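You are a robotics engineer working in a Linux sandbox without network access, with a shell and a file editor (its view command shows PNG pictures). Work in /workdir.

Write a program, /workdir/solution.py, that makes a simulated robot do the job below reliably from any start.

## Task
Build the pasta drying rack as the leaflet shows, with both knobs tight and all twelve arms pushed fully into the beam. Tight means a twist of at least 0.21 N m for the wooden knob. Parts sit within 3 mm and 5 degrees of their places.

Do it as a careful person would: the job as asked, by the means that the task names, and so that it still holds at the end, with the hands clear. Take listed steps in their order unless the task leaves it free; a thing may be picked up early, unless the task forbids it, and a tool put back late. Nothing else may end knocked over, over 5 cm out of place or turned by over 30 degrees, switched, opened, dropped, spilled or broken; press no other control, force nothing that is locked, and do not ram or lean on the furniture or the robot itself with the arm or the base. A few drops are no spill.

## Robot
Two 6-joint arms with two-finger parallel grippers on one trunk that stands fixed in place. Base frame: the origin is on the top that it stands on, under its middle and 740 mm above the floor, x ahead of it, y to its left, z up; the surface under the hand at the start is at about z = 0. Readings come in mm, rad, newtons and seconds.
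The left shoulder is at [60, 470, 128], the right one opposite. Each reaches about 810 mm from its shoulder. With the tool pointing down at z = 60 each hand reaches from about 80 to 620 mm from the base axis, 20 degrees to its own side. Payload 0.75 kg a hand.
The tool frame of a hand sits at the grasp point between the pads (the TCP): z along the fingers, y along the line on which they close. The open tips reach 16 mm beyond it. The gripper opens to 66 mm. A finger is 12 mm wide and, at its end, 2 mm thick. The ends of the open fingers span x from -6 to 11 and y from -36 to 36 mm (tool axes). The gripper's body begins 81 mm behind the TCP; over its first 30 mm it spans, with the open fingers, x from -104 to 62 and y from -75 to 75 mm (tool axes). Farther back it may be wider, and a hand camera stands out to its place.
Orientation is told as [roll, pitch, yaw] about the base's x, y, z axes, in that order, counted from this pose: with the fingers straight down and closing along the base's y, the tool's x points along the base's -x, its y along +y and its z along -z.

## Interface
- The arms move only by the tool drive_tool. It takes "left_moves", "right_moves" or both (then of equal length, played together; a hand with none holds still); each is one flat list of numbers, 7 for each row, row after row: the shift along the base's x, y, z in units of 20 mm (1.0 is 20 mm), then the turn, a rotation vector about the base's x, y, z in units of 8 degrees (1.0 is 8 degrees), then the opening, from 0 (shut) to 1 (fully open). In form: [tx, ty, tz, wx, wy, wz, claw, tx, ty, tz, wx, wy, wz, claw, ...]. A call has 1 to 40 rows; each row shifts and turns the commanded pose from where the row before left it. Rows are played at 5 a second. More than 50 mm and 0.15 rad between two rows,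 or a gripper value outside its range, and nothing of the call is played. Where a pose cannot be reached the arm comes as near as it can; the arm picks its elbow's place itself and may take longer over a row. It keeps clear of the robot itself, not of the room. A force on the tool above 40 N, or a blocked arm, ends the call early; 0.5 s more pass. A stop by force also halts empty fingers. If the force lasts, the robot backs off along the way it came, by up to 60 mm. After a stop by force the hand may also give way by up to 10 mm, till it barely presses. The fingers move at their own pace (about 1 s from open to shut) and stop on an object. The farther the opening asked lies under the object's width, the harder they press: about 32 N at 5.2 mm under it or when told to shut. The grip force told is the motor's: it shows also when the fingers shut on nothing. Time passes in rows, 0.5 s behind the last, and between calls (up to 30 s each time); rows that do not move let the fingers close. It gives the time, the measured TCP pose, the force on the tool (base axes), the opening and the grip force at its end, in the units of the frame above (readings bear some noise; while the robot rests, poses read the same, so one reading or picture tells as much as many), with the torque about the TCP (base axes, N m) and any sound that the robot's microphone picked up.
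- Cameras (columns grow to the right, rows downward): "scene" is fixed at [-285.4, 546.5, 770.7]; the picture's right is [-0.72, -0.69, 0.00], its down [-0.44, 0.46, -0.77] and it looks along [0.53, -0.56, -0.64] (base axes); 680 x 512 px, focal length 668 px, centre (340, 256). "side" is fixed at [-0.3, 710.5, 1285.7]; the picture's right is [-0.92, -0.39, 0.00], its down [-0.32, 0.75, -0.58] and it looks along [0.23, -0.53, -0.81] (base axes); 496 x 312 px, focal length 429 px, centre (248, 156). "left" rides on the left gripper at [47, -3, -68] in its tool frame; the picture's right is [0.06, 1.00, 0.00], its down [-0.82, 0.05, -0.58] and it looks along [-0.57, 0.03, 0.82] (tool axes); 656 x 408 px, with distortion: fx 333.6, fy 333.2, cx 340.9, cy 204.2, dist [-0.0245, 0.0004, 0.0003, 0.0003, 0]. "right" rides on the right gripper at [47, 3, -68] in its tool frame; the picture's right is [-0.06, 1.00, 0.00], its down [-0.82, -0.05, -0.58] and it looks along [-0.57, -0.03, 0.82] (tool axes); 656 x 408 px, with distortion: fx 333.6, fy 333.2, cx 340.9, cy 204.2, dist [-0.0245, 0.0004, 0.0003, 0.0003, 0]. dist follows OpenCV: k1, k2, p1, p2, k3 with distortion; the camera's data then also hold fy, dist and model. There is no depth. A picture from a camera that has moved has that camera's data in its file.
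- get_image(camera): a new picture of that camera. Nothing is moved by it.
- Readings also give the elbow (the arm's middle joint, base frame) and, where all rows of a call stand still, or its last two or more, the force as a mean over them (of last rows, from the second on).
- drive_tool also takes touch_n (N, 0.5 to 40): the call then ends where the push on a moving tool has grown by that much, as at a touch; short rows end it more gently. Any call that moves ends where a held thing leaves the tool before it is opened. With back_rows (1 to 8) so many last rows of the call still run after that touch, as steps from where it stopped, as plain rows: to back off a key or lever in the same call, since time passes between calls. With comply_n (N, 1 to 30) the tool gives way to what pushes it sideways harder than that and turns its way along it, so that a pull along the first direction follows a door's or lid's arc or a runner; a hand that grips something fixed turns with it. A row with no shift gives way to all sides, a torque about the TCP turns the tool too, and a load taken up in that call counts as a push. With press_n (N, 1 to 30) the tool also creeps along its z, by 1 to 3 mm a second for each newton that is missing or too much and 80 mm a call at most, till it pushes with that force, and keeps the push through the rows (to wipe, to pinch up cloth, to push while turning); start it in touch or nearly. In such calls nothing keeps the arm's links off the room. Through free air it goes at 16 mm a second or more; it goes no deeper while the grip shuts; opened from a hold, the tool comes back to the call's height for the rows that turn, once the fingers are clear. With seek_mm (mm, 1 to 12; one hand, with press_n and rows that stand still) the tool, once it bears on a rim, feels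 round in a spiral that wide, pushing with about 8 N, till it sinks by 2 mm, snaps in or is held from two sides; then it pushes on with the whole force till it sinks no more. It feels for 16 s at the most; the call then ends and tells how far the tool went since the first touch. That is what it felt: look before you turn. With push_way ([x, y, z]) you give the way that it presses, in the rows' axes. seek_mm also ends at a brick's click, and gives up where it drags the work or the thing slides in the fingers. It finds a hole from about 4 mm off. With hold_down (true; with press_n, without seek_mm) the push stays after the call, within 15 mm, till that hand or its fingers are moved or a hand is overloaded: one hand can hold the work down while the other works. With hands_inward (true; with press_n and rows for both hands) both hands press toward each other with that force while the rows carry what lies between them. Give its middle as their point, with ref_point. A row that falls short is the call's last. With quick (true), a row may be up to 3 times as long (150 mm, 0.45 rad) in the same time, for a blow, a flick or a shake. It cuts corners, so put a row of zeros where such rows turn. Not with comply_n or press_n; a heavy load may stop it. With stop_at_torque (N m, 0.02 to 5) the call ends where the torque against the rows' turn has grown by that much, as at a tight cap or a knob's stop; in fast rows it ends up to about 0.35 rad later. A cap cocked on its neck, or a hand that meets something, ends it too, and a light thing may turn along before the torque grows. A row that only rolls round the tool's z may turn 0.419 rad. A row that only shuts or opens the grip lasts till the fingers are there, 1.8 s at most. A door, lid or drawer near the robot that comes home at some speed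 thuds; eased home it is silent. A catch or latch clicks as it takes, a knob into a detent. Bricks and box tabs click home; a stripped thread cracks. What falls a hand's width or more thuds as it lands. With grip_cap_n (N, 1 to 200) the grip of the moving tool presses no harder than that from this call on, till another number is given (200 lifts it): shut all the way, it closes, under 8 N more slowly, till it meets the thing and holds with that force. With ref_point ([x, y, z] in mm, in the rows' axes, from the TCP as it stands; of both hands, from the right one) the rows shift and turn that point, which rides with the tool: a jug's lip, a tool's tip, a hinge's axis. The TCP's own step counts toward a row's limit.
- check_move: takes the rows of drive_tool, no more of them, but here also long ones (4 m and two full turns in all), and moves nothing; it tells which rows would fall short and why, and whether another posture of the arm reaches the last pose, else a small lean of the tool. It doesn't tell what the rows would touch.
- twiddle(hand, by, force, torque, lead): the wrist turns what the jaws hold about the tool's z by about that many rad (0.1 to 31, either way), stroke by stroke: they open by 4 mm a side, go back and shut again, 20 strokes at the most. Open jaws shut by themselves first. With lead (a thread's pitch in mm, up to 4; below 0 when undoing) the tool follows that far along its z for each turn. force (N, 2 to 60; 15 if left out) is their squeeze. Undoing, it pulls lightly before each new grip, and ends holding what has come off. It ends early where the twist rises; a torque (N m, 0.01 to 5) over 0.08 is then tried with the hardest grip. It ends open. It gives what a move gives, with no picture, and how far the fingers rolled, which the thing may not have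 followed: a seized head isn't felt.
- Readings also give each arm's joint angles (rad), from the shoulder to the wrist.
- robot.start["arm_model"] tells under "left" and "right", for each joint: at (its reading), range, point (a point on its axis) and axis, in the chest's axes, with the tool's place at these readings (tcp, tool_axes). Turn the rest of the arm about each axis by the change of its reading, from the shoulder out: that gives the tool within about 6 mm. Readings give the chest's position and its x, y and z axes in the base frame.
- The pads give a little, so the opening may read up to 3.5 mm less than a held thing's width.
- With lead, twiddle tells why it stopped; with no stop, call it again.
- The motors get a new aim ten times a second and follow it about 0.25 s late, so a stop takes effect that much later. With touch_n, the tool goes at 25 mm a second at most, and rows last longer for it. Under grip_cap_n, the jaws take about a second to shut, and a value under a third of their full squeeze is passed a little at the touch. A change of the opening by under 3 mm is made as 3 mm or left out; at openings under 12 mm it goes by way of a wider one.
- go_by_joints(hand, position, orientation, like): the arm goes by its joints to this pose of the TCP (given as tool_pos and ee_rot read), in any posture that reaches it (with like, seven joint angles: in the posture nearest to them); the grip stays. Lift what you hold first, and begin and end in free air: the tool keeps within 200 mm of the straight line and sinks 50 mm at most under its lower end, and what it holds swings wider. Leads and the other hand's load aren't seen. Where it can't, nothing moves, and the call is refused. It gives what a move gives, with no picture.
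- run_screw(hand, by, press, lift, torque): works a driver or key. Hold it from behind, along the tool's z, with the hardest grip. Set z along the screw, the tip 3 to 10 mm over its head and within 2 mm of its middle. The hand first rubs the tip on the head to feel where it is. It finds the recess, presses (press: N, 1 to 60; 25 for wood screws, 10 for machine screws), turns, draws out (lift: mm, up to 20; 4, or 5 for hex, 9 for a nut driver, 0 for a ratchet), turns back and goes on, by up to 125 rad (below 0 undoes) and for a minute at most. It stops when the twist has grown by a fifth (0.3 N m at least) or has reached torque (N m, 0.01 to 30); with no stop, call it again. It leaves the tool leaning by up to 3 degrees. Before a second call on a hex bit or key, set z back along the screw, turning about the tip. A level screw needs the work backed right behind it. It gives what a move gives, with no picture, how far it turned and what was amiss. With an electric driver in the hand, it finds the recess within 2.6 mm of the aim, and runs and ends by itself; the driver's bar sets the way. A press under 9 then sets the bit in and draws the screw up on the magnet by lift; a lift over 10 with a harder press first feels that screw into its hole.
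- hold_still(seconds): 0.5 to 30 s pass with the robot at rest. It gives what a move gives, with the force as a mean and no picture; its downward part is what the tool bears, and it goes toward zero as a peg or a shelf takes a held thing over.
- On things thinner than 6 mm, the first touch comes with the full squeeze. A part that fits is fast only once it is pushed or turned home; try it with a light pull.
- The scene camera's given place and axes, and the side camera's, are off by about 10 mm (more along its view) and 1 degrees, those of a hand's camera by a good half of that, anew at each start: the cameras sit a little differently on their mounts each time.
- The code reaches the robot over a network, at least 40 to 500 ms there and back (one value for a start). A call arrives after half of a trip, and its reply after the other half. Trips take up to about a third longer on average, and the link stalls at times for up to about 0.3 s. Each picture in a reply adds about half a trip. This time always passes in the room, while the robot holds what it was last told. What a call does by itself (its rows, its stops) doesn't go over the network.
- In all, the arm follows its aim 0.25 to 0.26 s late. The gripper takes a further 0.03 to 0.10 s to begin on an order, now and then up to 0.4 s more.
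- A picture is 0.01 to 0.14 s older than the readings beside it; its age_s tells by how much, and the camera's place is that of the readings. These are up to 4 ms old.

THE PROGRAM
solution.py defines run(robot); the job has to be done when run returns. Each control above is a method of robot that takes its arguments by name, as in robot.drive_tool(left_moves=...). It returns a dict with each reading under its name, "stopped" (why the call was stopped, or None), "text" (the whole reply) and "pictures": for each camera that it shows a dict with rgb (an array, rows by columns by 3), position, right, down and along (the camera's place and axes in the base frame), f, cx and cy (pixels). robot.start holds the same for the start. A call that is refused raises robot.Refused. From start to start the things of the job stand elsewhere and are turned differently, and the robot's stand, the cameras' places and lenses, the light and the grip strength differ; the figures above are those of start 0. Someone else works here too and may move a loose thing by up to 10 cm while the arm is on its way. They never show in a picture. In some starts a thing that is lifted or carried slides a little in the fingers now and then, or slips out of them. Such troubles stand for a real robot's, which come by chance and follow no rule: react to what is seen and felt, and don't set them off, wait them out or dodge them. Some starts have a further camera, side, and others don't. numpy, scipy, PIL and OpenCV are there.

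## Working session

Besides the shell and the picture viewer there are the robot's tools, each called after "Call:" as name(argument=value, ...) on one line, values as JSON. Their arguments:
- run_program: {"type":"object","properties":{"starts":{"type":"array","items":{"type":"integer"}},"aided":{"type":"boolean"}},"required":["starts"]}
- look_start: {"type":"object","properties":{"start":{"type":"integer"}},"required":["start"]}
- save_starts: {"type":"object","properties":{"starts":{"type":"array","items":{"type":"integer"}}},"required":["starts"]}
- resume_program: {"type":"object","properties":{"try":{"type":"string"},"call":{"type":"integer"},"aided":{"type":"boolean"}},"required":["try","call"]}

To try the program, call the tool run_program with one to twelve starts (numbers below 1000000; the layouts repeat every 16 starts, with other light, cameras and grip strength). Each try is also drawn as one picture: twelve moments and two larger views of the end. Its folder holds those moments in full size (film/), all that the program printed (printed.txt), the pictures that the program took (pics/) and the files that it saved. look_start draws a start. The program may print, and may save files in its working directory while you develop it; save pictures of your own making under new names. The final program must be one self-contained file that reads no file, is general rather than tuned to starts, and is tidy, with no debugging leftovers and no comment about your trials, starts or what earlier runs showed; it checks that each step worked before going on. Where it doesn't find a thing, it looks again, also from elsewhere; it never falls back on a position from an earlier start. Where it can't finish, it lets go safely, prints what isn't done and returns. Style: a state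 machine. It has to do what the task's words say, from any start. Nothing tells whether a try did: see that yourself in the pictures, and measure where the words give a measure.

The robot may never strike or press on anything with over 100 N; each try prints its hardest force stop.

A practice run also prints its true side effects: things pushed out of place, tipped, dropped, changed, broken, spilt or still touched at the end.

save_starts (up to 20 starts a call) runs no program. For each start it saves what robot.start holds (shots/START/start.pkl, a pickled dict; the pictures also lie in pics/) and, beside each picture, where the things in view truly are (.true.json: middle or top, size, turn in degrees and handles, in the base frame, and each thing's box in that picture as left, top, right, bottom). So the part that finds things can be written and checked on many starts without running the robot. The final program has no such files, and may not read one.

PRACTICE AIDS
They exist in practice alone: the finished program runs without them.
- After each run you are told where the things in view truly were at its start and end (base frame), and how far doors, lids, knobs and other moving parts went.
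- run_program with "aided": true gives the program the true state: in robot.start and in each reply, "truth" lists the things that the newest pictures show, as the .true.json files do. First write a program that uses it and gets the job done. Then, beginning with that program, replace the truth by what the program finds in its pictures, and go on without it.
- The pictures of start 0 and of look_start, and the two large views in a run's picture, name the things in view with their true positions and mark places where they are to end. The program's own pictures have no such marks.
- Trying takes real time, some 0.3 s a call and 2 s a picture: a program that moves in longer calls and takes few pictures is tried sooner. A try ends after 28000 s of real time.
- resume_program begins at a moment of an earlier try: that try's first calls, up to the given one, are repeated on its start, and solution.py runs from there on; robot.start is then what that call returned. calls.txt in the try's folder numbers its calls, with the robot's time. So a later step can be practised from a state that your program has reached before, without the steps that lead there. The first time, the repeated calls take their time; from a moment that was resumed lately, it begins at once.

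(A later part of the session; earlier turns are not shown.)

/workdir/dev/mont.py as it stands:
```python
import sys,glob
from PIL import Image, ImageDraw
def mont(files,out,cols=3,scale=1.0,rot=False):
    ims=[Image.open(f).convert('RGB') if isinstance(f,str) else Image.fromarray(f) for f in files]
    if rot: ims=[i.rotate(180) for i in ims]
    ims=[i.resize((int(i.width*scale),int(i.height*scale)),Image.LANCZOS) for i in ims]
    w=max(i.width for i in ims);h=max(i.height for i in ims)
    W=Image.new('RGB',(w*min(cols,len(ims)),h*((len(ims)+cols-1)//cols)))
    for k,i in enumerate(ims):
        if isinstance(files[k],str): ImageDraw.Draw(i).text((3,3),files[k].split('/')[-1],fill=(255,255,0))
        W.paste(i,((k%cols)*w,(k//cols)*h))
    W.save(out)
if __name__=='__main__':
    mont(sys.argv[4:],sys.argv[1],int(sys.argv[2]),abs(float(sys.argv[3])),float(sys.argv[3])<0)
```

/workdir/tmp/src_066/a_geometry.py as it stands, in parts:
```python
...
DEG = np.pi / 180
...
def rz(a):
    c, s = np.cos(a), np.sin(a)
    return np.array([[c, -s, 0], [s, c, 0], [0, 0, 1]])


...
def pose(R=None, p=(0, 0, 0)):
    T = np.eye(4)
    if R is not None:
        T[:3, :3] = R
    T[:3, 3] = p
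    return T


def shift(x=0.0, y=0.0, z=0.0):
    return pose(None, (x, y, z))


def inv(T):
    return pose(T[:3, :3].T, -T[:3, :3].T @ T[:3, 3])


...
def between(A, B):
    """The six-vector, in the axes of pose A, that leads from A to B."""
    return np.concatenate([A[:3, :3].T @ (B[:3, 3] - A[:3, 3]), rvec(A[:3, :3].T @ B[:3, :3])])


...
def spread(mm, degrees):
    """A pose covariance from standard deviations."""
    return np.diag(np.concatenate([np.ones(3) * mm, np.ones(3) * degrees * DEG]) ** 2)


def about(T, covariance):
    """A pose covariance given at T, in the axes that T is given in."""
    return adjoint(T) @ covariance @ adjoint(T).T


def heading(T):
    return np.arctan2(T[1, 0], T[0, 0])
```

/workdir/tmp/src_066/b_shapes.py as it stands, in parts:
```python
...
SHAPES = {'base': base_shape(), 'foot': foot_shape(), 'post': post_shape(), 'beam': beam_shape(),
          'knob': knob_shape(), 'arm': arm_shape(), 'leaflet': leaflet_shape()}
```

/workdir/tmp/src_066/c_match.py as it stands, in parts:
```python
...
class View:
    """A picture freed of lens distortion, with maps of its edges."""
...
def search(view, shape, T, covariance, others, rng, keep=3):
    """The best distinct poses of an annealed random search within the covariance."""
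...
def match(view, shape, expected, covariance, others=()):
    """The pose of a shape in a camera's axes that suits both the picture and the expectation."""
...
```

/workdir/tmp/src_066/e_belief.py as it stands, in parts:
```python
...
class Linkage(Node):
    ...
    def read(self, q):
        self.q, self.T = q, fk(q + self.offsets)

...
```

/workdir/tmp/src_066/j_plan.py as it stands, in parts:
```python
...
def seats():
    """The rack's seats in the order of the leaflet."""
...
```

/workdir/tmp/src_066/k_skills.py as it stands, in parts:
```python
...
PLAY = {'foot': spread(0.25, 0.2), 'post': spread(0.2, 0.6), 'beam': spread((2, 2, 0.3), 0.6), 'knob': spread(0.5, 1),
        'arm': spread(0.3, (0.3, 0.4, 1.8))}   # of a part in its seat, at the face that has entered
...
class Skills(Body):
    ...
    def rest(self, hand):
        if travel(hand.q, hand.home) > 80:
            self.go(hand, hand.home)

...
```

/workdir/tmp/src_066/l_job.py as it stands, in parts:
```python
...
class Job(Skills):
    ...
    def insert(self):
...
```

View /workdir/tmp/a.png

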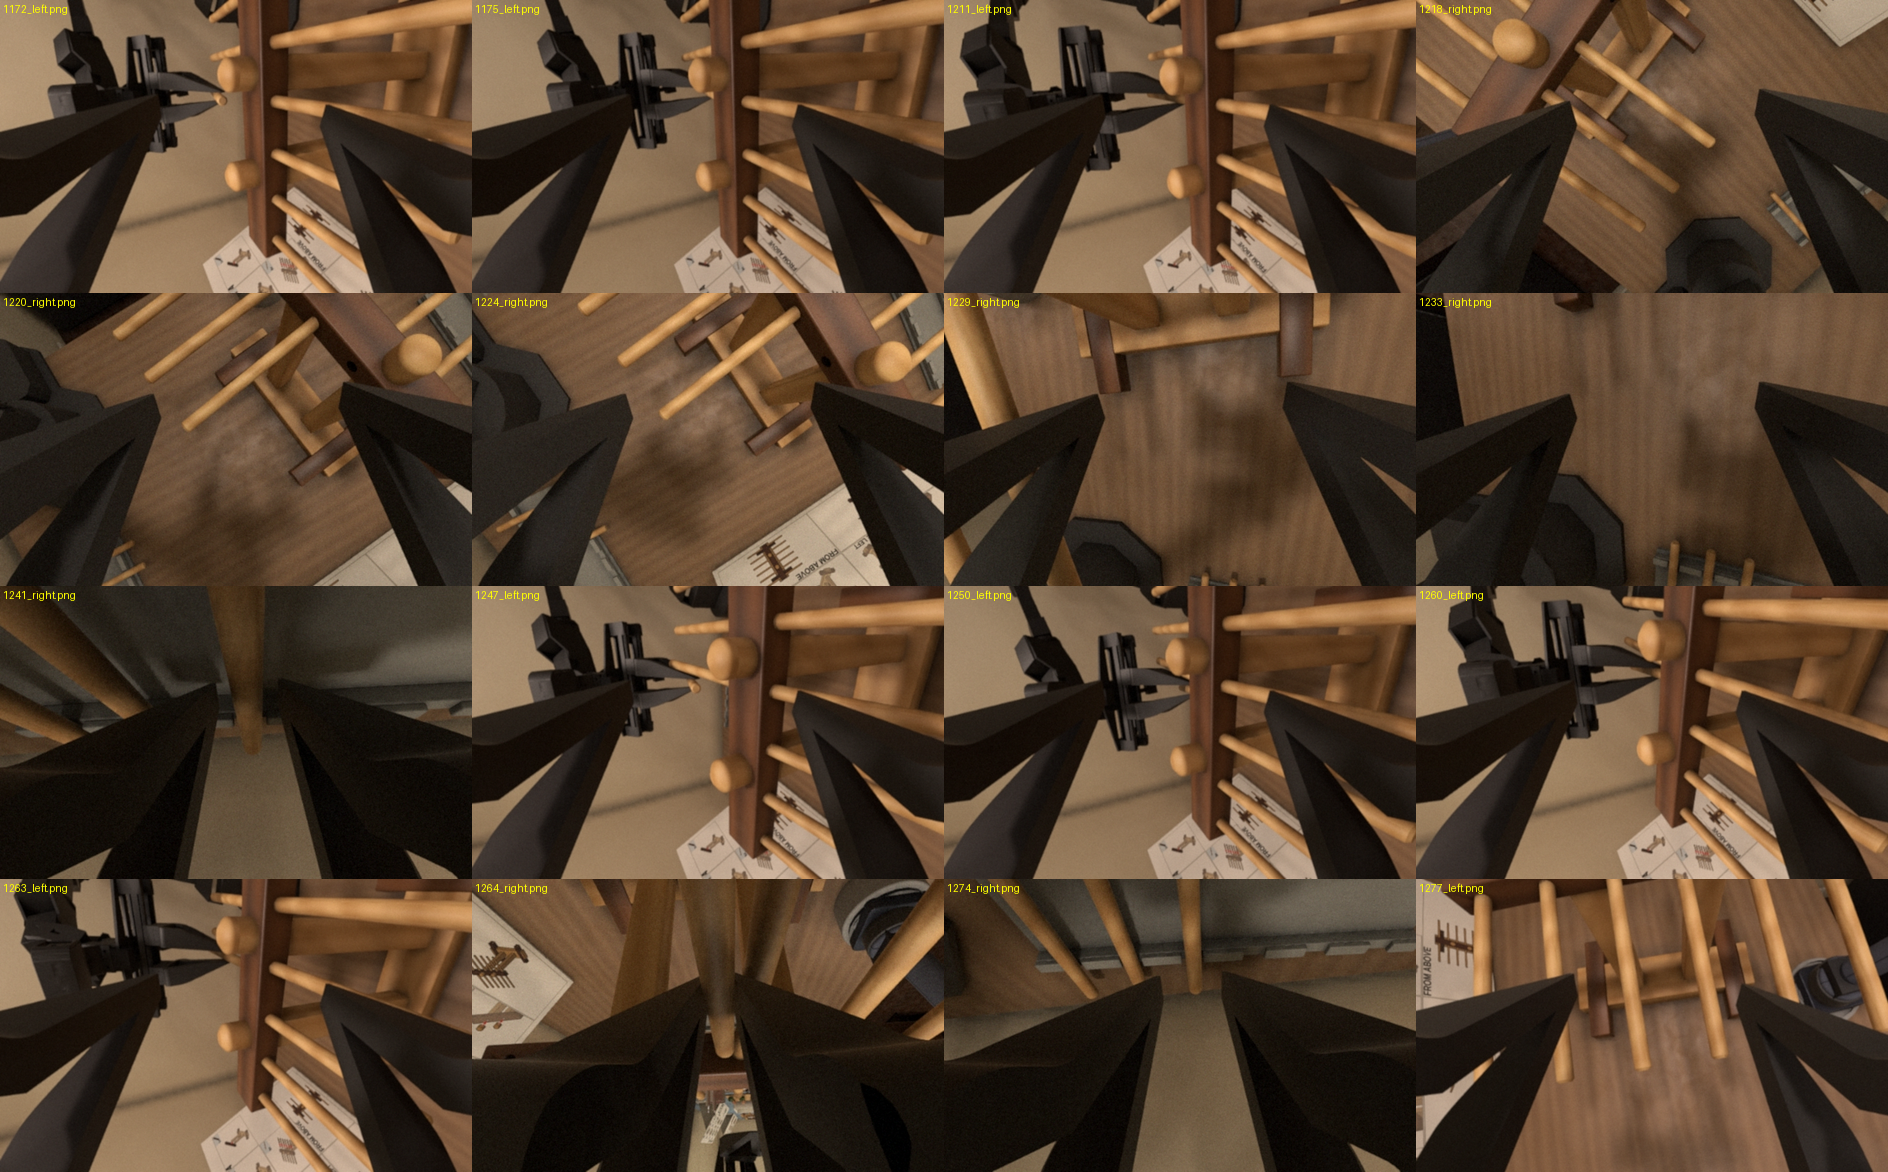

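```bash
cd /workdir && python3 - <<'E'
import re
for run,nth in (('047_start56',None),('052_start84',None)):
    L=open(f'runs/{run}/notes.txt').read().split('\n')
    idx=[i for i,l in enumerate(L) if 'STATE fasten knob' in l]
    z=lambda x: float(re.search(r' p\[([^\]]*)\]',x).group(1).split(',')[2])
    best=None
    for i in idx:
        before=[x for x in L[:i] if ' drive_tool ' in x][-1]
        after=[x for x in L[i:i+400] if ' drive_tool ' in x][:6]
        r=z(after[3])-z(before)
        if best is None or r>best[0]: best=(r,i)
    i=best[1]
    sel=[x for x in L[:i] if re.search('residual|drive_tool|bear|ENTER',x)][-24:]+[x for x in L[i:] if re.search('residual|drive_tool|bear|ENTER',x)][:18]
    print(run)
    for x in sel:
        x=re.sub(r" M\[.*","",x).replace("drive_tool {'right_moves': ","R").replace("drive_tool {'left_moves': ","L")
        print(re.sub(r'\s+',' ',x)[:150])
E
```

```text
047_start56
311 R1} t576.5 p[478.7, -514.7, 20.8] F[5.3, -0.6, 6.1]
312 R7} t578.7 p[479.6, -515.3, 81.4] F[2.7, 0.3, -6.3]
312 residual right [-0.01 -0.05 0.22 -0.05 -0.1 0.09] [-1. -1. -1. 0.66 1. -0.83] [-0.12 0.3 1.67 0.02 1.18 -0.14]
313 R27} t585.0 p[275.6, -89.0, 326.1] F[-0.4, 0.8, -5.0]
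313 residual right [ 0.04 -0.52 1.52 -0.03 -0.83 0.17] [ 1. -1. -1. -1. 1. -1.] [ 1.07 0.16 1.05 -0.04 1.67 -2.17]
314 L23} t591.0 p[252.9, -13.7, 288.9] F[0.4, 0.0, 2.7]
314 residual left [ 0.09 -0.2 0.1 0.19 -0.31 -0.3 ] [-1. 1. 1. -1. -1. -1.] [-1.09 -0.01 2.04 -2.52 0.49 -0.47]
317 R5} t594.3 p[274.9, -90.9, 296.2] F[7.1, 12.4, 7.0]
317 residual right [ 0.01 -0.51 0.77 -0.04 -0.13 0.18] [ 0.89 -1. 1. -1. -1. -1. ] [ 1.07 0.12 1.21 -0.04 1.57 -2.17]
320 R1} t596.7 p[274.0, -92.5, 301.6] F[1.8, 2.7, -4.9]
320 residual right [-0.05 -0.57 1.07 0.06 -0.55 0.28] [ 1. -1. -1. -1. 1. -0.71] [ 1.07 0.12 1.19 -0.04 1.59 -2.17]
321 R5} t598.5 p[273.2, -93.4, 289.7] F[6.7, 13.1, 7.0]
321 bear [ 2.5 0. -1. ] (0, 15, 0) (0, 0, -1) [3.8 0.0 -1.6 | 0.1 14.9 0.3]
322 R5} t600.3 p[277.1, -91.8, 290.1] F[-6.1, -9.6, -6.5]
322 bear [ 0.5 1.5 -1. ] (0, 15, 0) (0, 0, -1) [0.3 1.7 -1.3 | 0.0 14.9 0.2]
323 R4} t601.9 p[276.5, -88.7, 289.5] F[-5.3, -10.1, -6.5]
323 bear [-1.5 -1.5 -1.5] (0, 15, 0) (-0.2, 0, -1) [-1.8 -0.7 -1.8 | 0.1 14.8 0.1]
324 R1} t602.9 p[277.4, -88.6, 288.9] F[-5.5, -9.9, -6.4]
324 bear [-2. 0. -1.5] (0, 15, 0) (-0.2, 0, -1) [-2.5 0.1 -2.3 | 0.1 14.7 0.2]
325 R19} t607.7 p[281.7, -83.7, 289.6] F[-4.0, -7.4, -4.1]
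325 bear [-2 0 -2] (0, 0, 0) (-0.2, 0, -1) [-3.6 -0.1 -1.8 | -0.1 -0.2 0.0]
326 R5} t609.4 p[279.9, -86.3, 286.5] F[10.1, 16.6, 10.1]
326 bear [ 0 0 -4] (0, 0, 0) (0, 0, -2) [-0.7 0.3 -4.7 | -0.1 -0.5 0.1]
328 ENTER knob [-0.1 0.5 -4.8 | -0.3 -0.5 0.2]
329 R5} t612.7 p[280.5, -85.3, 288.2] F[-3.9, -6.5, -2.0]
329 bear [-0.1 0.5 -4. ] (0, 0, 0) (0, 0, -2) [-1.3 0.3 -3.0 | -0.3 -0.2 0.2]
330 R1} t613.7 p[280.6, -85.6, 290.0] F[-7.3, -13.3, -9.9]
331 R13} t617.2 p[280.3, -84.6, 289.8] F[0.1, 1.8, 2.3]
332 R1} t618.2 p[280.4, -84.5, 293.8] F[-7.5, -13.3, -10.6]
333 R1} t620.3 p[280.5, -84.5, 293.9] F[-2.0, -3.7, -2.6]
334 R14} t623.9 p[281.1, -83.6, 293.3] F[0.2, 1.3, 1.4]
336 R4} t626.1 p[281.1, -84.5, 278.0] F[8.4, 16.5, 8.4]
336 residual right [ 0.05 -0.9 1.78 0.15 -1.18 0.17] [-1. -1. 1. 1. -1. 0.96] [ 1.04 0.35 0.92 0.02 1.88 -2.7 ]
337 R1} t627.1 p[279.9, -86.1, 275.8] F[9.3, 16.1, 8.1]
337 residual right [ 0.11 -0.61 1.17 0.17 -0.72 -0.17] [-0.34 -1. 1. 1. -1. 1. ] [ 1.04 0.33 0.96 0.02 1.85 -2.69]
338 R1} t628.4 p[278.4, -86.0, 276.5] F[2.7, 4.5, -0.3]
339 R1} t629.4 p[278.3, -86.4, 278.4] F[-7.3, -11.2, -7.9]
340 R14} t633.0 p[278.8, -86.2, 277.7] F[-3.3, -7.4, -3.2]
341 R1} t634.0 p[278.9, -86.4, 281.2] F[-6.1, -13.4, -9.4]
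342 R1} t635.6 p[279.1, -86.5, 281.3] F[-1.9, -4.9, -4.7]
343 R14} t639.2 p[279.2, -85.7, 282.3] F[-5.5, -10.1, -6.1]
345 R1} t640.8 p[278.9, -85.4, 280.9] F[8.1, 11.8, 7.8]
052_start84
349 R1} t641.3 p[558.2, -484.9, 22.6] F[-10.6, 0.1, 0.1]
350 R7} t643.5 p[558.5, -485.0, 84.2] F[2.4, 0.3, -6.4]
350 residual right [ 0.06 -0.13 0.53 0.16 -0.4 0.03] [-0.38 -1. -1. -0.99 1. 0.45] [-0.04 0.55 1.26 0.01 1.34 -2.09]
351 R17} t647.8 p[281.2, -84.1, 323.7] F[6.3, 8.0, 1.8]
351 residual right [ 0.02 -0.29 0.6 0.11 -0.71 0.21] [ 1. -1. 1. -1. 1. -1.] [ 1.06 0.19 1.03 -0.03 1.68 -2.69]
352 L23} t653.7 p[236.5, -12.4, 282.2] F[1.0, 0.4, 4.4]
352 residual left [ 0.12 -0.1 -0. 0.5 -0.06 -0.22] [-1. 1. 1. -1. -1. -1.] [-1.15 -0.02 2.1 -2.76 0.53 -0.02]
355 R5} t657.0 p[284.0, -85.7, 301.8] F[7.7, 13.8, 8.6]
355 residual right [ 0.29 -0.28 0.73 0.07 -0.47 0.32] [-1. -1. 1. -0.16 -1. 0.69] [ 1.06 0.15 1.16 -0.03 1.57 -2.68]
358 R1} t659.1 p[280.3, -85.0, 301.8] F[7.0, 13.3, 6.5]
358 residual right [ 0.16 -0.01 0.32 0.03 -0.07 0.01] [ 1. -1. 1. -0.6 0.52 1. ] [ 1.06 0.14 1.16 -0.03 1.57 -2.67]
359 R5} t660.9 p[279.5, -84.9, 291.5] F[8.1, 13.5, 7.4]
359 bear [ 2.5 0. -1. ] (0, 15, 0) [ 0. 0. -1.] [3.0 -1.7 -1.1 | -0.1 15.0 -0.1]
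360 R5} t662.7 p[281.4, -84.4, 291.1] F[-5.5, -8.2, -4.6]
360 bear [ 0.5 1.5 -1. ] (0, 15, 0) [ 0. 0. -1.] [1.3 -0.8 -1.5 | -0.2 15.0 0.0]
361 R4} t664.2 p[281.8, -80.4, 291.1] F[-5.1, -10.1, -5.7]
361 bear [-2. -1.5 -1.5] (0, 15, 0) [-0.2 0. -1. ] [-2.0 -2.9 -1.6 | -0.1 14.9 -0.0]
362 R1} t665.2 p[284.8, -79.1, 291.5] F[-6.5, -9.8, -5.9]
362 bear [-5. 0. -1.5] (0, 15, 0) [-0.2 0. -1. ] [-4.7 -1.4 -1.4 | -0.1 14.9 0.0]
363 R19} t669.8 p[290.1, -74.2, 289.2] F[-9.1, -15.3, -11.2]
363 bear [-5 0 -2] (0, 0, 0) [-0.2 0. -1. ] [-5.9 -0.9 -3.1 | -0.1 -0.1 0.3]
364 R6} t671.8 p[287.0, -78.2, 286.9] F[10.4, 18.5, 11.1]
364 bear [ 0 0 -4] (0, 0, 0) [ 0. 0. -2.] [-1.0 -0.5 -5.5 | -0.0 -0.2 0.5]
366 ENTER knob [-0.4 -0.9 -5.4 | 0.1 -0.7 0.8]
367 R1} t674.1 p[286.8, -78.2, 285.7] F[7.5, 12.6, 5.8]
367 bear [-0.4 -0.9 -4. ] (0, 0, 0) (0, 0, -2) [-0.3 -1.2 -6.4 | 0.0 -0.6 0.5]
368 R1} t675.1 p[286.5, -78.0, 285.7] F[-1.2, -1.4, -0.7]
369 R14} t678.7 p[286.5, -78.8, 287.7] F[-6.1, -9.2, -7.4]
370 R1} t679.7 p[286.0, -79.3, 291.3] F[-8.2, -12.8, -10.0]
371 R1} t681.3 p[285.4, -80.1, 292.8] F[0.4, 0.9, 2.1]
372 R5} t683.1 p[285.9, -79.1, 301.4] F[-9.2, -14.4, -10.7]
372 residual right [-0.01 -0.37 0.71 -0.01 -0.37 0.01] [ 0.26 1. -1. 0.03 1. 0.51] [1.04 0.43 0.71 0.02 2.01 2.69]
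373 R14} t686.7 p[286.2, -79.2, 302.1] F[-3.4, -5.2, -3.2]
375 R6} t689.3 p[285.2, -81.1, 277.5] F[10.6, 16.6, 9.2]
375 residual right [ 0.22 -0.44 1.13 -0.25 -0.76 0.22] [ 1. -1. 1. -1. -1. 0.68] [ 1.04 0.37 0.89 0.02 1.88 -2.7 ]
376 R1} t690.2 p[285.1, -81.2, 275.5] F[10.7, 16.7, 8.9]
376 residual right [ 0.35 -0.3 0.7 -0.27 -0.55 0.51] [ 1. -1. 1. -1. -1. 1.] [ 1.04 0.37 0.9 0.02 1.87 -2.7 ]
377 R1} t691.4 p[284.9, -79.9, 277.6] F[-6.4, -10.0, -7.5]
377 residual right [ 0.27 -0.13 0.59 -0.11 -0.18 0.18] [ 1. 0.39 -1. -1. -0.15 1. ] [ 1.04 0.37 0.9 0.01 1.87 -2.69]
378 R1} t693.0 p[284.6, -79.9, 280.2] F[-3.4, -5.4, 0.8]
379 L24} t698.6 p[311.5, 532.5, 310.9] F[1.8, -1.1, -5.5]
379 residual left [ 0.54 0.2 -0.08 -0.24 0.01 0.52] [ 1. -1. -1. 1. 1. 1.] [ 0.24 -0.45 1.75 0. 1.6 -0.01]
```

```bash
cd /workdir && sed -n 1,150p src/h_sight.py && sed -n '/def forget/,/def /p;/def missing/,/def /p;/def add/,/def /p' src/g_room.py && sed -n '/^class Seat/,/^ENTRIES/p' src/j_plan.py && sed -n '/def rack_is_handy/,$p' src/j_plan.py
```

```text
from g_room import *  # dev


# ---------------------------------------------------------------- finding and following parts in pictures

SIZES = {'base': (270, 70, 30), 'beam': (270, 40, 26), 'post': (215, 30, 30), 'foot': (160, 30, 30),
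         'arm': (150, 10, 24), 'knob': (25, 25, 22)}
DARK_KINDS = ('foot', 'beam')
RESTS = {'base': [shift(z=15)],
         'beam': [shift(z=13), pose(rx(np.pi / 2), (0, 0, 20))],
         'post': [shift(8, 0, 15), pose(rz(np.pi), (-8, 0, 15))],
         'foot': [pose(rx(k * np.pi / 2), (0, 0, 15)) for k in range(4)],
         'arm': [shift(z=19), shift(z=5)],
         'knob': [shift(z=11), *(pose(rz(k * np.pi / 8) @ ry(np.pi / 2), 14 * EZ) for k in range(16)),
                  pose(rx(np.pi), 17 * EZ)]}
FINGER_MASK = np.array([(8.7, 0, 15.9), (8.7, 1.8, 15.9), (18, 22.5, -30.4), (18, 70, -30.4), (-23.5, 70, -44.4),
                        (-23.5, 6.1, -44.4), (-1.5, 0, 15.9)])
FIT_NOISE = spread(0.15, 0.08)
CELL = 2.5     # mm, of the maps that show the table from above
VAGUE = 12.0   # mm of doubt about a part's place, from which on other things may be mistaken for it


def flat(T, mm, degrees):
    """The covariance, in its own axes, of a thing at T that may have slid and turned on the table."""
    return turned(spread((mm, mm, 0.01), (0.001, 0.001, degrees)), T[:3, :3])


def propped(T):
    """The covariance, in its own axes, of a long thing at T that may lie on or against something."""
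    lift, tip = np.r_[7 * T[2, :3], 0, 0, 0], np.r_[0, 0, 0, 5 * DEG * np.cross(T[2, :3], EX)]
    return np.outer(lift, lift) + np.outer(tip, tip)


def lies(kind, T, tumbled):
    """The poses in which a part may lie at a place T of the table, and the freedom that it has in each."""
    if not tumbled:
        return [(T @ rest, 0.0) for rest in RESTS[kind][:2 if kind == 'post' else 1]]
    if kind in ('knob', 'base'):
        return [(T @ rest, 0.0) for rest in RESTS[kind]]
    rolls = (0,) if kind == 'arm' else (0, -28, 28)
    props = [np.eye(4)] + [pose(ry(pitch * DEG) @ rx(roll * DEG), 20 * EZ) for pitch in (0, -12, 12) for roll in rolls]
    poses = [T @ shift(*rest[:3, 3]) @ prop @ pose(rest[:3, :3]) for rest in RESTS[kind] for prop in props]
    return [(each, propped(each) + spread(0, (7, 0, 0))) for each in poses]


class Sight(View):
    """A picture together with what is known of the room."""

    def __init__(self, room, name, picture):
        super().__init__(picture)
        self.room, self.belief, self.camera = room, room.belief, room.cameras[name]
        self.name = name  # dev
        self.tones = None
        mask = np.zeros((self.h, self.w), np.uint8)
        back = inv(self.camera.world)
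        balls = [(np.linspace((0, 0, 20), (-180, 0, 585), 30), np.r_[50, 45, 40, np.full(27, 30)])]
        for hand in room.hands:
            if hand.camera is self.camera:
                for side in (-1, 1):
                    corners = apply(inv(self.camera.T), (FINGER_MASK + (0, hand.gap / 2, 0)) * (1, side, 1))
                    cv2.fillPoly(mask, [np.round(self.project(corners)).astype(np.int32)], 1)
            else:
                (centres,), radii = hand.balls(hand.q[None], hand.gap)
                balls.append((centres, radii))
        for centres, radii in balls:
            for centre, radius in zip(apply(back, centres), radii):
                if centre[2] > radius:
                    across = unit(np.cross(centre, EX))
                    rim = [centre + 1.05 * radius * rmat(a * unit(centre)) @ across for a in np.arange(10) * np.pi / 5]
                    cv2.fillConvexPoly(mask, np.round(self.project(np.array(rim))).astype(np.int32), 1)
        self.hidden = cv2.dilate(mask, np.ones((7, 7))) > 0

    # -- following what is known

    def screens(self, shape, T, part=None):
        """The other parts that may hide some of a shape at T."""
        camera = self.camera.world
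        points = apply(T, outline_points(shape, inv(T)[:3, 3], self.f, 10.0)[0])
        backs = [(other.shape, inv(other.world) @ camera) for other in self.room.parts if other is not part]
        return [(other, back) for other, back in backs if blocked(other, back[:3, 3], apply(back, points), -6).any()]

    def share(self, shape, T, part=None):
        """How many points of the shape's outline show, and what share of all that is."""
        eye = inv(T)[:3, 3]
        whole = np.count_nonzero(~blocked(shape, eye, outline_points(shape, eye, self.f)[0]))
        count = Outline(self, shape, T).count and Outline(self, shape, T, self.screens(shape, T, part)).count
        return count, count / max(whole, 1)

    def follow(self, part, doubt=None):
        """Takes in where a known part shows. True if it is there, False if not, None if the picture can't tell.

        `doubt` is a node and a covariance: how that node may have moved since it was last seen."""
        T, J = self.belief.relative(self.camera, part)
        count, share = self.share(part.shape, T, part)
        if count < 12 or (count < 24 and share < 0.5):
            return None
        covariance, screens = J @ self.belief.P @ J.T + 4 * FIT_NOISE, self.screens(part.shape, T, part)
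        noise = self.noise(part.kind, T)
        fit = match(self, part.shape, T, covariance, screens)
        shown = fit.proven(0.5)
        if np.trace(covariance[:3, :3]) > VAGUE ** 2:
            shown = share > 0.25 and fit.proven(0.85, 0.5) and self.filled(part.kind, fit.T) > 0.6
        steady = shown and self.belief.surprise(self.camera, part, fit, noise) < 30
        wider = None  # dev
        if doubt is not None and (share > 0.25 or doubt[0].parent is not None):
            node, moved = doubt
            wider = match(self, part.shape, T, covariance + J[:, node.index] @ moved @ J[:, node.index].T, screens)
            if wider.proven(0.6) and (not steady or (wider.score > fit.score + 0.03
                                                     and self.belief.surprise(self.camera, part, wider, noise) > 25)):
                self.belief.loosen(node, moved)
                fit, steady = wider, True
        note('follow', self, part, fit, T, steady, fit is not None and doubt is not None and fit is wider)  # dev
        if not steady:
            return False if share > 0.3 and not shown else None
        self.belief.measure(self.camera, part, fit, noise)
        part.fit = fit
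        if part.seat is None:
            part.sense += self.sense(part.kind, fit.T, screens)
            note('  sense', part.sense) if part.kind == 'post' else None  # dev
        return bool(part.sense > 0)

    def sense(self, kind, T, screens=()):
        """How much better the picture bears out the ends of a post at T than those of one that lies the other way."""
        if kind != 'post':
            return SURE
        outlines = [Outline(self, SHAPES[kind], T @ pose(rz(turn)), screens) for turn in (0, np.pi)]
        this, other = ((self.bears_out(each) - 0.6) @ (np.abs(each.points[:, 0]) > 104) if each.count else 0
                       for each in outlines)
        return this - other

    def noise(self, kind, T):
        """The errors that all edges of a fitted shape share."""
        ray = T[:3, :3].T @ T[:3, 3]
        blur = 0.3 * norm(ray) / self.f
        covariance, scale = FIT_NOISE + spread(blur, 0), (0.2 + blur) / SIZES.get(kind, [40])[0]
        if kind == 'leaflet':
            covariance = spread(3, 2)
        if kind in ('post', 'foot', 'beam') and min(np.abs(np.abs(ray[1:]) - 15)) < 0.4 * blur * norm(ray):
            covariance[3, 3] += (blur / 3) ** 2   # the edges of a side that shows as a sliver can't be told apart
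        covariance[:3, :3] += np.outer(ray, ray) * scale ** 2
        return covariance

    def follow_all(self, parts):
        """Follows the parts, those that show best first."""
        back = inv(self.camera.world)
        ranked = sorted(parts, key=lambda part: -Outline(self, part.shape, back @ part.world).count)
        return {part: self.follow(part) for part in ranked}

    def follow_fingers(self, hand):
        """Takes in where the fingers show to their own camera."""
    def missing(self, kind):
        return COUNTS[kind] - len(self.all(kind))

    def forget(self, part):
    def forget(self, part):
        """The part is no longer where it was, and is to be looked for round there."""
        self.parts.remove(part)
        self.last_seen[part.kind] = [part.world] * (part.parent is None)
        self.hints += [(part.kind, part.place * [[1, 1, 0]] + off * EY) for off in (90, -90, 0)]
        self.hints.append((part.kind, part.balls(part.world)[[0, -1], :3] * [1, 1, 0]))

    def glimpse(self, kind, ends):
class Seat:
    """A part's place in the rack: pose T in the axes of its holder, entered along `way` for `depth` mm."""

    def __init__(self, kind, holder, T, way, depth):
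        self.kind, self.holder, self.T, self.way, self.depth = kind, holder, T, way, depth
        self.part, self.hand, self.grasp, self.twist, self.done = None, None, None, 0.0, False
        self.troubles, self.mends, self.detours = [], 0, 0

    @property
    def rest(self):
        """How the part lies once it is let go. An arm droops by the play of its hole."""
        return self.T @ shift(-66) @ pose(ry(3.5 * DEG)) @ shift(66) if self.kind == 'arm' else self.T

    @property
    def face(self):
        """The middle of the face that enters, in the part's axes."""
        return shift(*ENTRIES[self.kind][0])


def seats():
    """The rack's seats in the order of the leaflet."""
    out = [Seat('foot', 'base', pose(rz(np.pi / 2), (x, 0, 0)), -EZ, 15) for x in (SLOT_X, -SLOT_X)]
    out += [Seat('post', 'base', pose(ry(-np.pi / 2), (x, 0, 115)), -EZ, TENON) for x in (POST_X, -POST_X)]
    out += [Seat('beam', 'base', shift(z=BEAM_Z), -EZ, STUD)]
    out += [Seat('knob', 'beam', shift(x, 0, 24), -EZ, STUD - 26) for x in (POST_X, -POST_X)]
    out += [Seat('arm', 'beam', pose(rz(side * np.pi / 2), (x, side * 77, 0)), -side * EY, 18)
            for side in (1, -1) for x in ARM_XS]
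    return out


def rack_at(T):
    """The shapes and poses of the rack's large parts, with its base at T."""
    return [(SHAPES['base'], T)] + [(SHAPES[seat.kind], T @ seat.T) for seat in seats() if seat.holder == 'base']


class Plan:
    """Which hand takes which part, with its tool where in the part's axes, and where the part is to go.

    Very near its stand or far from it, a hand may have to come with a cant, by which it rolls the part."""

    def __init__(self, hand, part, grasp, goal, cost, cant=0):
        self.hand, self.part, self.grasp, self.goal, self.cost = hand, part, grasp, goal, cost
        self.cant = pose(rx(cant * DEG))

    def __lt__(self, other):
        return self.cost < other.cost

    def __bool__(self):
        return bool(np.isfinite(self.cost))


NO_PLAN = Plan(None, None, np.eye(4), None, np.inf)


# The arms are far less exact than the fits are tight. So a part is tilted till one corner or edge of it dips into
# the seat with room to spare, led sideways against the seat's wall, and only then set straight.
# For each kind: the middle of the face that enters, the corner that leads, the ways round that this can be done, and
# the steps: where that corner is (mm, z out of the seat), how the part is tilted (degrees), how it is pushed (N).
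ENTRIES = {
    def rack_is_handy(self):
        trip = between(self.room.base.world, WORK_PLACE)
        return norm(trip * [1, 1, 0, 0, 0, 110]) < 16

    def holder(self, seat):
        """The pose that a seat's holder has, or will have when the seat's turn comes."""
        part = self.room.all(seat.holder)[0]
        if seat.holder == 'beam' and part.seat is None:
            return WORK_PLACE @ shift(z=BEAM_Z)
        return WORK_PLACE if seat.kind == 'beam' and not self.rack_is_handy() else part.world

    def strain(self, hand, tools, aways, solids, gap):
        """The cost of working at each tool pose and of coming from the pose beside it; infinite where that can't be."""
        q, away = hand.posture(tools), hand.posture(aways)
        free = np.minimum(leeway(q), leeway(away))
        reach = 2 * np.maximum(1.15 - q[:, 2], 0) + np.maximum(10 - stand_off(q), 0) / 4
        cost = np.where((free > 0) & (np.abs(q - away).max(1) < 0.9), 0.04 / (np.abs(free) + 0.05) + reach, np.inf)
        for T in self.room.shunned:
            cost += 2.5 * np.exp(-(((tools - T) * [3.5, 3.5, 3.5, 0.04]) ** 2).sum((1, 2)))
        able = np.isfinite(cost)
        if able.any():
            centres, radii = hand.balls(q[able], gap)
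            room = np.minimum(solids.distance(centres, radii), solids.distance(*hand.balls(away[able], gap)) - 4)
            room[(centres[..., 2] - radii).min(1) < 0] = -1
            cost[able] += np.where(room > 0, 6 / (np.abs(room) + 3), np.inf)
        return cost

    def taking(self, hand, part, tools, to_come=()):
        """The cost of taking a part with the tool at each of these poses, once the shapes to come are there too."""
        solids, stack = self.room.obstacles([part], table=False).shapes(to_come), tools.reshape(-1, 4, 4)
        cost = np.full(len(stack), np.inf)
        able = stack[:, 2, 2] < -0.55
        cost[able] = self.strain(hand, stack[able], stack[able] @ shift(z=-STANDOFF), solids, jaws(WIDTHS[part.kind]))
        return cost.reshape(tools.shape[:-2])

    def canting(self, hand, part, choices, makeshift=False):
        """For each grasp, the least cost of taking the part where it lies, and the cant that this needs."""
        most = {'arm': 45, 'knob': 0}.get(part.kind, 15 * makeshift)
        cants = np.arange(-most, most + 1, 7.5 if part.kind == 'arm' else 15)
        tools = np.array([part.world @ pose(rx(cant * DEG)) @ choices for cant in cants])
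        cost = self.taking(hand, part, tools) + 2.5 * (cants[:, None] / max(most, 1)) ** 2
        return cost.min(0), cants[cost.argmin(0)]

    def fitting(self, hand, part, seat, choices):
        """For each grasp, the cost of bringing the part to the seat, and which way round it then sits."""
        holder, turns = self.holder(seat), np.array(SYMMETRIES[part.kind])
        tools = ((holder @ seat.T @ turns)[None] @ choices[:, None]).reshape(-1, 4, 4)
        aways = shift(*(holder[:3, :3] @ seat.way * -(seat.depth + (8 if part.kind == 'knob' else 30)))) @ tools
        down = -tools[:, 2, 2]
        if part.kind == 'post':
            cost = np.where(down > -0.05, 3 * np.abs(down - 0.45) + 0.8 * (tools[:, 2, 0] < 0), np.inf)
        elif part.kind == 'knob':   # a long first stroke catches the thread
            cost = np.where(down > 0.995, (hand.posture(tools)[:, 5] + 3) / 3, np.inf)
        elif part.kind == 'arm':
            forward = tools[:, :3, 2] @ (holder[:3, :3] @ seat.way)
            cost = np.where((forward > 0) & (down > 0.45), 2 * tools[:, 2, 1] ** 2, np.inf)
        else:
            cost = np.where(down > 0.5, 0.0, np.inf)
        able = np.isfinite(cost)
        if able.any():
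            solids = self.room.obstacles([part, self.room.all(seat.holder)[0]], table=False)
            cost[able] += self.strain(hand, tools[able], aways[able], solids, WIDTHS[part.kind] + 8)
        cost = cost.reshape(len(choices), -1)
        return cost.min(1), seat.T @ turns[cost.argmin(1)]

    def direct(self, part, seat):
        """The best plan that takes a part to its seat with one hand, if there is any."""
        choices, own = grasps(part.kind, part.world)
        best = NO_PLAN
        for hand in self.room.hands:
            cost, cants = self.canting(hand, part, choices)
            able = np.nonzero(np.isfinite(cost))[0]
            if len(able):
                more, goals = self.fitting(hand, part, seat, choices[able])
                total = (own + cost)[able] + more
                k = total.argmin()
                best = min(best, Plan(hand, part, choices[able[k]], goals[k], total[k], cants[able[k]]))
        return best

    def entries(self, plan, seat):
        """The ways round in which the hand can lead its load into the seat, the easiest first."""
        holder = self.room.all(seat.holder)[0]
        solids, ranked = self.room.obstacles([plan.part, holder], table=False), []
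        for turn in ENTRIES[seat.kind][2]:
            entry = Entry(self.room, plan, seat, turn)
            tools = np.array([entry.tool(*entry.steps[0][:2]), entry.tool((0, 0, 3))])
            ranked.append((self.strain(plan.hand, tools, np.array([entry.hover] * 2), solids, plan.hand.gap).sum(),
                           turn, entry))
        return [entry for cost, _, entry in sorted(ranked) if np.isfinite(cost)]

    def poking(self, seat):
        """The best plan that pushes a part down in its seat with the fingertips."""
        T = self.holder(seat) @ seat.T
        tools = np.array([pose(rz(heading(self.room.base.world) + k * np.pi / 2) @ ry(np.pi + lean * DEG),
                               apply(T, BACKS[seat.kind]))
                          @ shift(*-FINGERTIPS) for lean in (0, 15, -15, 30, -30) for k in range(4)])
        solids, plans = self.room.obstacles([seat.part, self.room.all(seat.holder)[0]], table=False), []
        for hand in self.room.hands:
            cost = (self.strain(hand, tools, shift(z=60) @ tools, solids, 14) + 0.03 * np.arange(len(tools))
                    + travel(hand.posture(tools), hand.q) / 400)
            plans.append(Plan(hand, seat.part, inv(T) @ tools[cost.argmin()], seat.T, cost.min()))
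        return min(plans)

    def dragging(self, goal):
        """The best plan that slides the rack, held low by a post, to a pose of its base."""
        base, plans = self.room.base, []
        for post in self.room.all('post'):
            choices = np.array([inv(post.T) @ shift(post.T[0, 3], 0, 48)
                                @ pose(frame(rz(turn) @ ry(slope * DEG)[:, 0], -rz(turn)[:, 1]))
                                @ shift(-3, 0, -4) for turn in np.arange(4) * np.pi / 2 for slope in (15, 25, 35)])
            solids = self.room.obstacles([post], table=False)
            for hand in self.room.hands:
                tools = [T @ post.T @ choices for T in (base.world, goal)]
                cost = (self.strain(hand, tools[0], tools[0] @ shift(z=-STANDOFF), solids, 48)
                        + self.strain(hand, tools[1], tools[1] @ shift(z=-STANDOFF), self.room.fixtures(), OPEN)
                        + travel(*map(hand.posture, tools)) / 200)
                plans.append(Plan(hand, post, choices[cost.argmin()], goal, cost.min()))
        return min(plans)

    def course(self, kind):
        """The poses that the rack's base has from now till parts of this kind are fitted."""
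        T = self.room.base.world
        if kind in ('foot', 'post') or self.rack_is_handy():
            return [T]
        return [T @ step(t * between(T, WORK_PLACE)) for t in np.linspace(0, 1, 5)]

    def rests(self, part):
        """How a part may be laid down. One on its wrong side gets a quarter turn, to be taken from another."""
        up = part.world[2, :3]
        if part.kind in ('foot', 'beam') and max(abs(up[0]), up[2]) < 0.7:
            return [pose(ry(side * np.pi / 2), (0, 0, SIZES[part.kind][0] / 2)) for side in (1, -1)]
        if part.kind == 'knob' and up[2] < 0.7:
            return RESTS['knob'][:2]
        return [RESTS[part.kind][part.kind == 'arm']]

    def spots(self, part, rest):
        """Poses at which a part could be laid down, and how cramped or remote each is."""
        solids = self.room.obstacles([part], table=False)
        for where in self.course(part.kind):
            solids.shapes(rack_at(where))
        for where, low, high in self.room.trays:
            solids.box((-45, low, -19), (45, high, 0), where)
        grid = np.mgrid[60:500:20, -440:300:20, 0:360:30].reshape(3, -1).T
        spots = np.array([pose(rz(turn * DEG), (x, y, 0)) @ rest for x, y, turn in grid])
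        balls = part.shape.balls()
        centres = balls[:, :3] @ np.swapaxes(spots[:, :3, :3], 1, 2) + spots[:, None, :3, 3]
        room = np.minimum(solids.distance(centres, balls[:, 3]), centres[..., 0].min(1) - 10)
        cost = 30 / np.maximum(room, 1) + norm(grid[:, :2] - (220, -60), axis=1) / 600
        return spots[room > 14], cost[room > 14]

    def aside(self, part, rest, seat):
        """The best plan that lays a part down out of the rack's way, from where it can be brought to the seat."""
        spots, cramp = self.spots(part, rest)
        if not len(spots):
            return NO_PLAN
        pick = np.argsort(cramp + np.random.default_rng(0).uniform(0, 1, len(spots)))[:400]
        spots, cramp, onward = spots[pick], cramp[pick], np.inf
        choices, own = grasps(part.kind, rest)
        own[(rest @ choices)[:, 2, 2] > -0.55] = np.inf
        for hand in self.room.hands:
            if part.kind == 'knob' and rest[2, 2] < 0.7:   # it has yet to be stood up
                cost = own + np.where(choices[:, 2, 2] < -0.55, 5, np.inf)
            else:
                cost = own + self.fitting(hand, part, seat, choices)[0]
            able = np.argsort(cost)[:12]
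            both = cost[able] + self.taking(hand, part, spots[:, None] @ choices[able],
                                            rack_at(self.course(part.kind)[-1]))
            onward = np.minimum(onward, both.min(1))
        choices, own = grasps(part.kind, part.world, makeshift=True)
        best = NO_PLAN
        for hand in self.room.hands:
            cost, cants = self.canting(hand, part, choices, makeshift=True)
            pairs = own + cost + (cramp + onward)[:, None]
            if pairs.min() < best.cost:
                pairs[leeway(hand.posture(spots[:, None] @ choices)) < 0] = np.inf
                where, how = np.unravel_index(np.argsort(pairs, axis=None)[:2500], pairs.shape)
                total = pairs[where, how] + self.taking(hand, part, spots[where] @ choices[how])
                k = total.argmin()
                best = min(best, Plan(hand, part, choices[how[k]], spots[where[k]], total[k], cants[how[k]]))
        return best
```

```bash
cd /workdir && P=runs/066_start129/pics; python3 dev/mont.py tmp/a.png 3 0.95 $P/1173_right.png $P/1184_right.png $P/1199_right.png $P/1212_right.png $P/1218_right.png $P/1222_right.png $P/1280_right.png $P/1282_right.png $P/1284_right.png
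```

```text
(no output)
```

View /workdir/tmp/a.png

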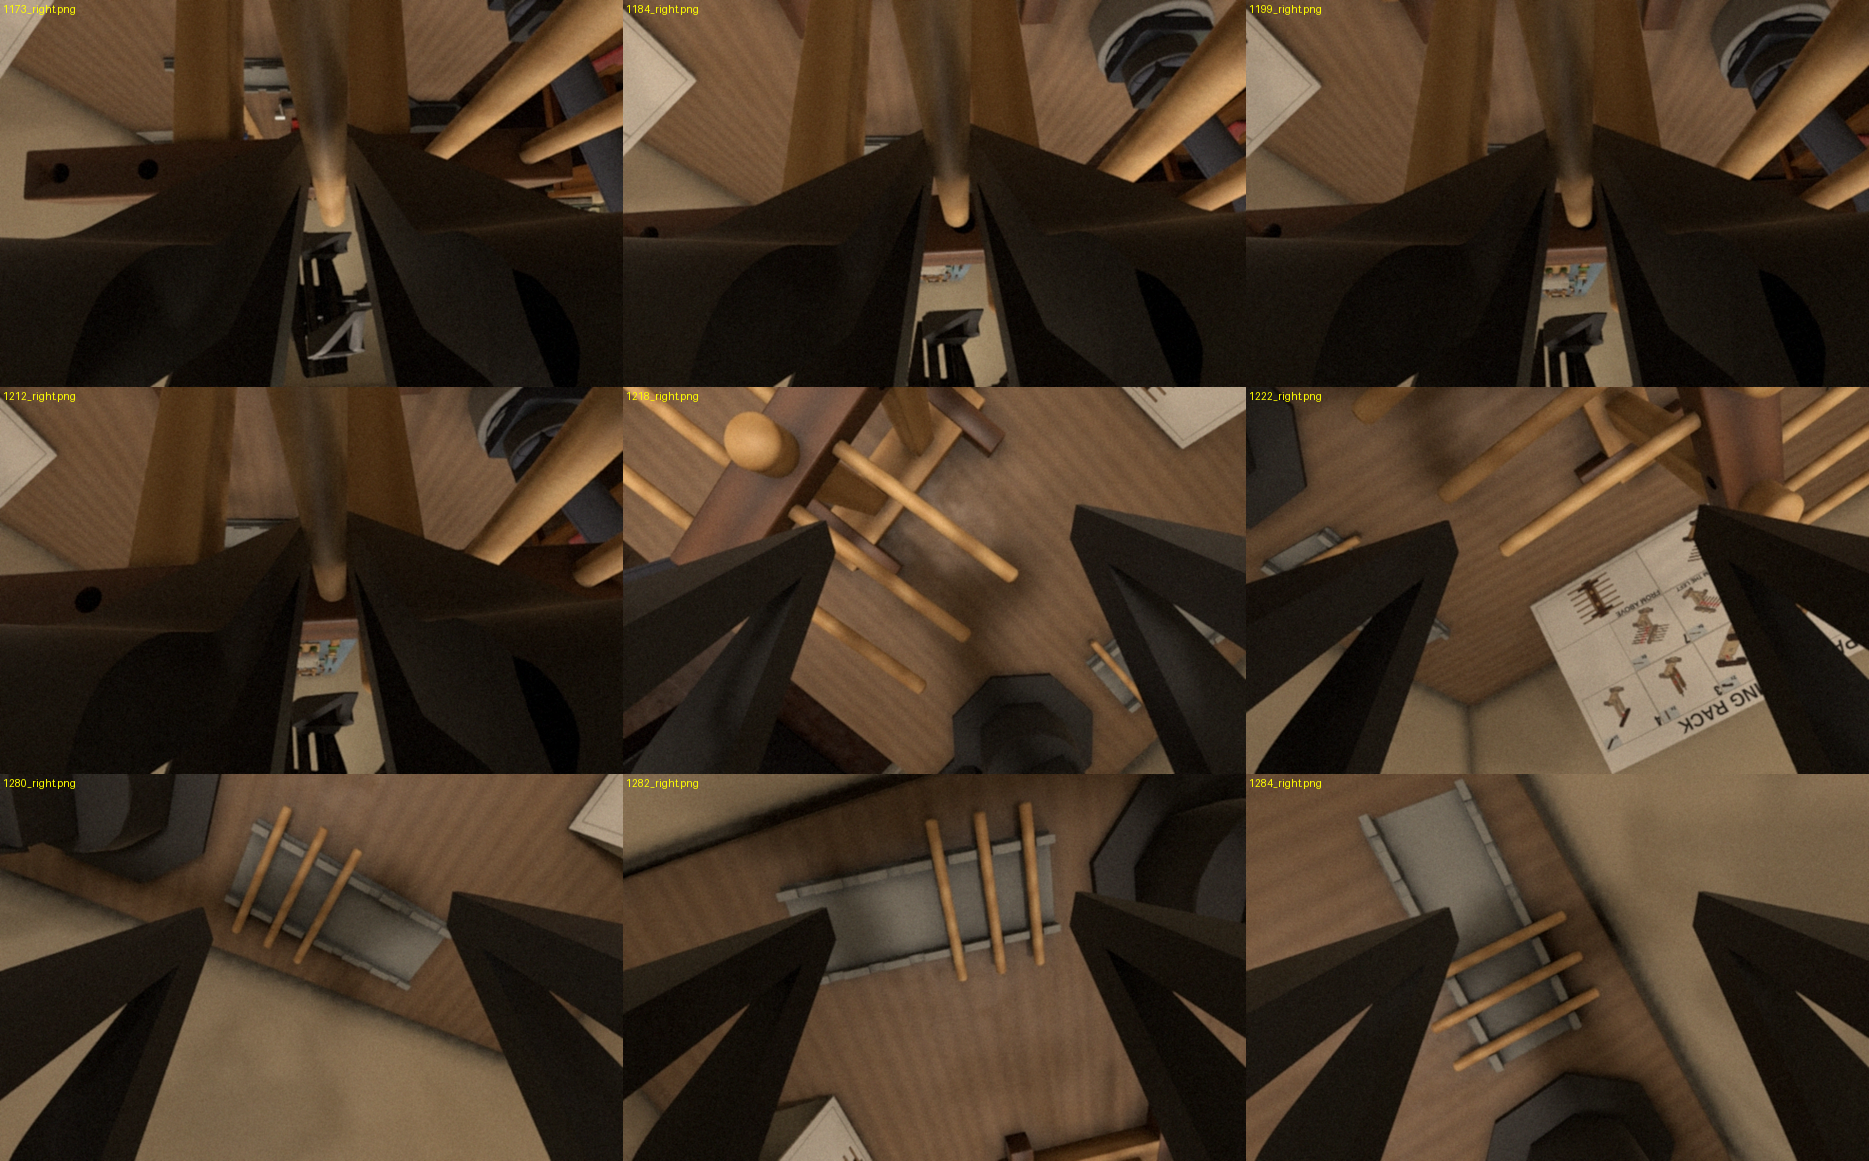

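```bash
cd /workdir && cat > dev/t82.py <<'E'
import sys,json; sys.path.insert(0,'src')
import builtins; builtins.note=lambda *a:None
from l_job import *
from PIL import Image
np.set_printoptions(precision=1,suppress=True)
def load(n):
    P='runs/066_start129/pics/'+n
    p=json.load(open(P+'.json')); p['rgb']=np.array(Image.open(P+'.png').convert('RGB')); return p
S=seats()
rng=np.random.default_rng(0)
for n in ('1218_right','1220_right','1222_right','1224_right'):
    v=View(load(n)); best=None
    for k in range(40):
        W=pose(rz(rng.normal(0,4)*DEG),(228+rng.normal(0,10),-88+rng.normal(0,10),243+rng.normal(0,6)))
        T=inv(v.given)@W
        f=match(v,SHAPES['beam'],T,spread(8,2.5),[])
        if not f.count: continue
        sc=f.score*2
        for s in S[7:15]:
            g=match(v,SHAPES['arm'],f.T@s.rest,about(s.face,PLAY['arm']+spread(1,0.5)),[])
            sc+=g.score if g.count>20 else 0
        if best is None or sc>best[0]: best=(sc,f)
    f=best[1]; print(n,'beam',f.count,round(f.support,2),round(f.proof,2),(v.given@f.T)[:3,3],heading(v.given@f.T)/DEG)
    for i in (13,14,15):
        s=S[i]
        for short in (0,7):
            g=match(v,SHAPES['arm'],f.T@shift(*-short*s.way)@s.rest,about(s.face,spread((6,.5,.5),(0.3,3,4))),[(SHAPES['beam'],inv(f.T))])
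            if g.count:
                d=between(s.rest@s.face,inv(f.T)@g.T@s.face); print('  seat',i,s.T[0,3],g.count,'s%.2f p%.2f'%(g.support,g.proof),d[:3],d[3:]/DEG)
E
timeout 550 python3 dev/t82.py
```

```text
1218_right beam 187 0.69 0.56 [228.1 -95.6 234.9] 4.860980858731119
  seat 13 -115.0 102 s0.88 p0.73 [ 0.1 -0.9  0.4] [-0.  -0.4 -1. ]
  seat 13 -115.0 102 s0.88 p0.73 [ 0.4 -0.7  0.9] [-0.   0.2 -1.2]
  seat 14 -69.0 111 s0.86 p0.86 [ 2.6 -1.   0.2] [ 0.   0.5 -1.2]
  seat 14 -69.0 111 s0.83 p0.90 [ 3.  -0.9  0.7] [ 0.   1.2 -1.3]
  seat 15 -23.0 111 s0.88 p0.88 [ 2.9 -1.5 -0.2] [0.  1.4 0.8]
  seat 15 -23.0 111 s0.89 p0.88 [ 3.3 -1.6  0.5] [0.  2.2 0.9]
1220_right beam 212 0.78 0.58 [223.4 -85.2 256.9] 4.9073184929246265
  seat 13 -115.0 44 s0.84 p0.82 [ 7.3 -0.8  0.2] [-0.  -0.4 -2.8]
  seat 13 -115.0 44 s0.84 p0.82 [ 7.4 -0.4  0.7] [-0.   0.1 -3.2]
  seat 14 -69.0 90 s0.73 p0.65 [ 6.7 -1.   0.2] [-0.   0.8 -2. ]
  seat 14 -69.0 91 s0.75 p0.67 [ 6.7 -0.8  0.9] [-0.   1.2 -2.2]
  seat 15 -23.0 111 s0.95 p0.95 [ 5.1 -1.7  0.5] [-0.   1.5  1.5]
  seat 15 -23.0 111 s0.97 p0.96 [ 5.2 -1.7  1. ] [-0.   2.1  1.4]
1222_right beam 181 0.75 0.55 [217.9 -94.7 236.9] 5.198294210829594
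  seat 13 -115.0 21 s0.97 p0.86 [ 0.4  0.1 -0. ] [-0.   0.8  0. ]
  seat 13 -115.0 21 s0.97 p0.81 [0.9 0.1 0.6] [-0.   1.4  0. ]
  seat 14 -69.0 85 s0.96 p0.95 [-1.   0.1  0. ] [ 0.  -2.2  0.1]
  seat 14 -69.0 86 s0.96 p0.99 [ 3.2 -0.1  0.5] [0.  1.4 1.5]
  seat 15 -23.0 115 s0.90 p0.90 [-2.6  0.2  0.1] [ 0.  -2.3  0.1]
  seat 15 -23.0 115 s0.95 p1.00 [6.8 0.5 0.6] [-0.   5.6  5.4]
1224_right beam 207 0.73 0.5 [219.5 -85.2 253.1] 7.438742652140149
  seat 13 -115.0 18 s0.99 p1.00 [ 0.3 -0.1  0. ] [-0.  -1.2 -1.3]
  seat 13 -115.0 18 s0.99 p1.00 [0.3 0.2 0.5] [-0.  -0.9 -1.4]
  seat 14 -69.0 73 s0.97 p0.97 [ 2.8 -0.9  0.1] [-0.   2.4 -2.7]
  seat 14 -69.0 73 s0.98 p0.97 [ 2.9 -0.7  0.9] [-0.   2.8 -2.8]
  seat 15 -23.0 111 s0.98 p0.98 [ 3.5 -1.6 -0.1] [-0.   2.5  0.1]
  seat 15 -23.0 111 s0.97 p0.98 [ 3.7 -1.6  0.7] [-0.   3.3  0.1]
```

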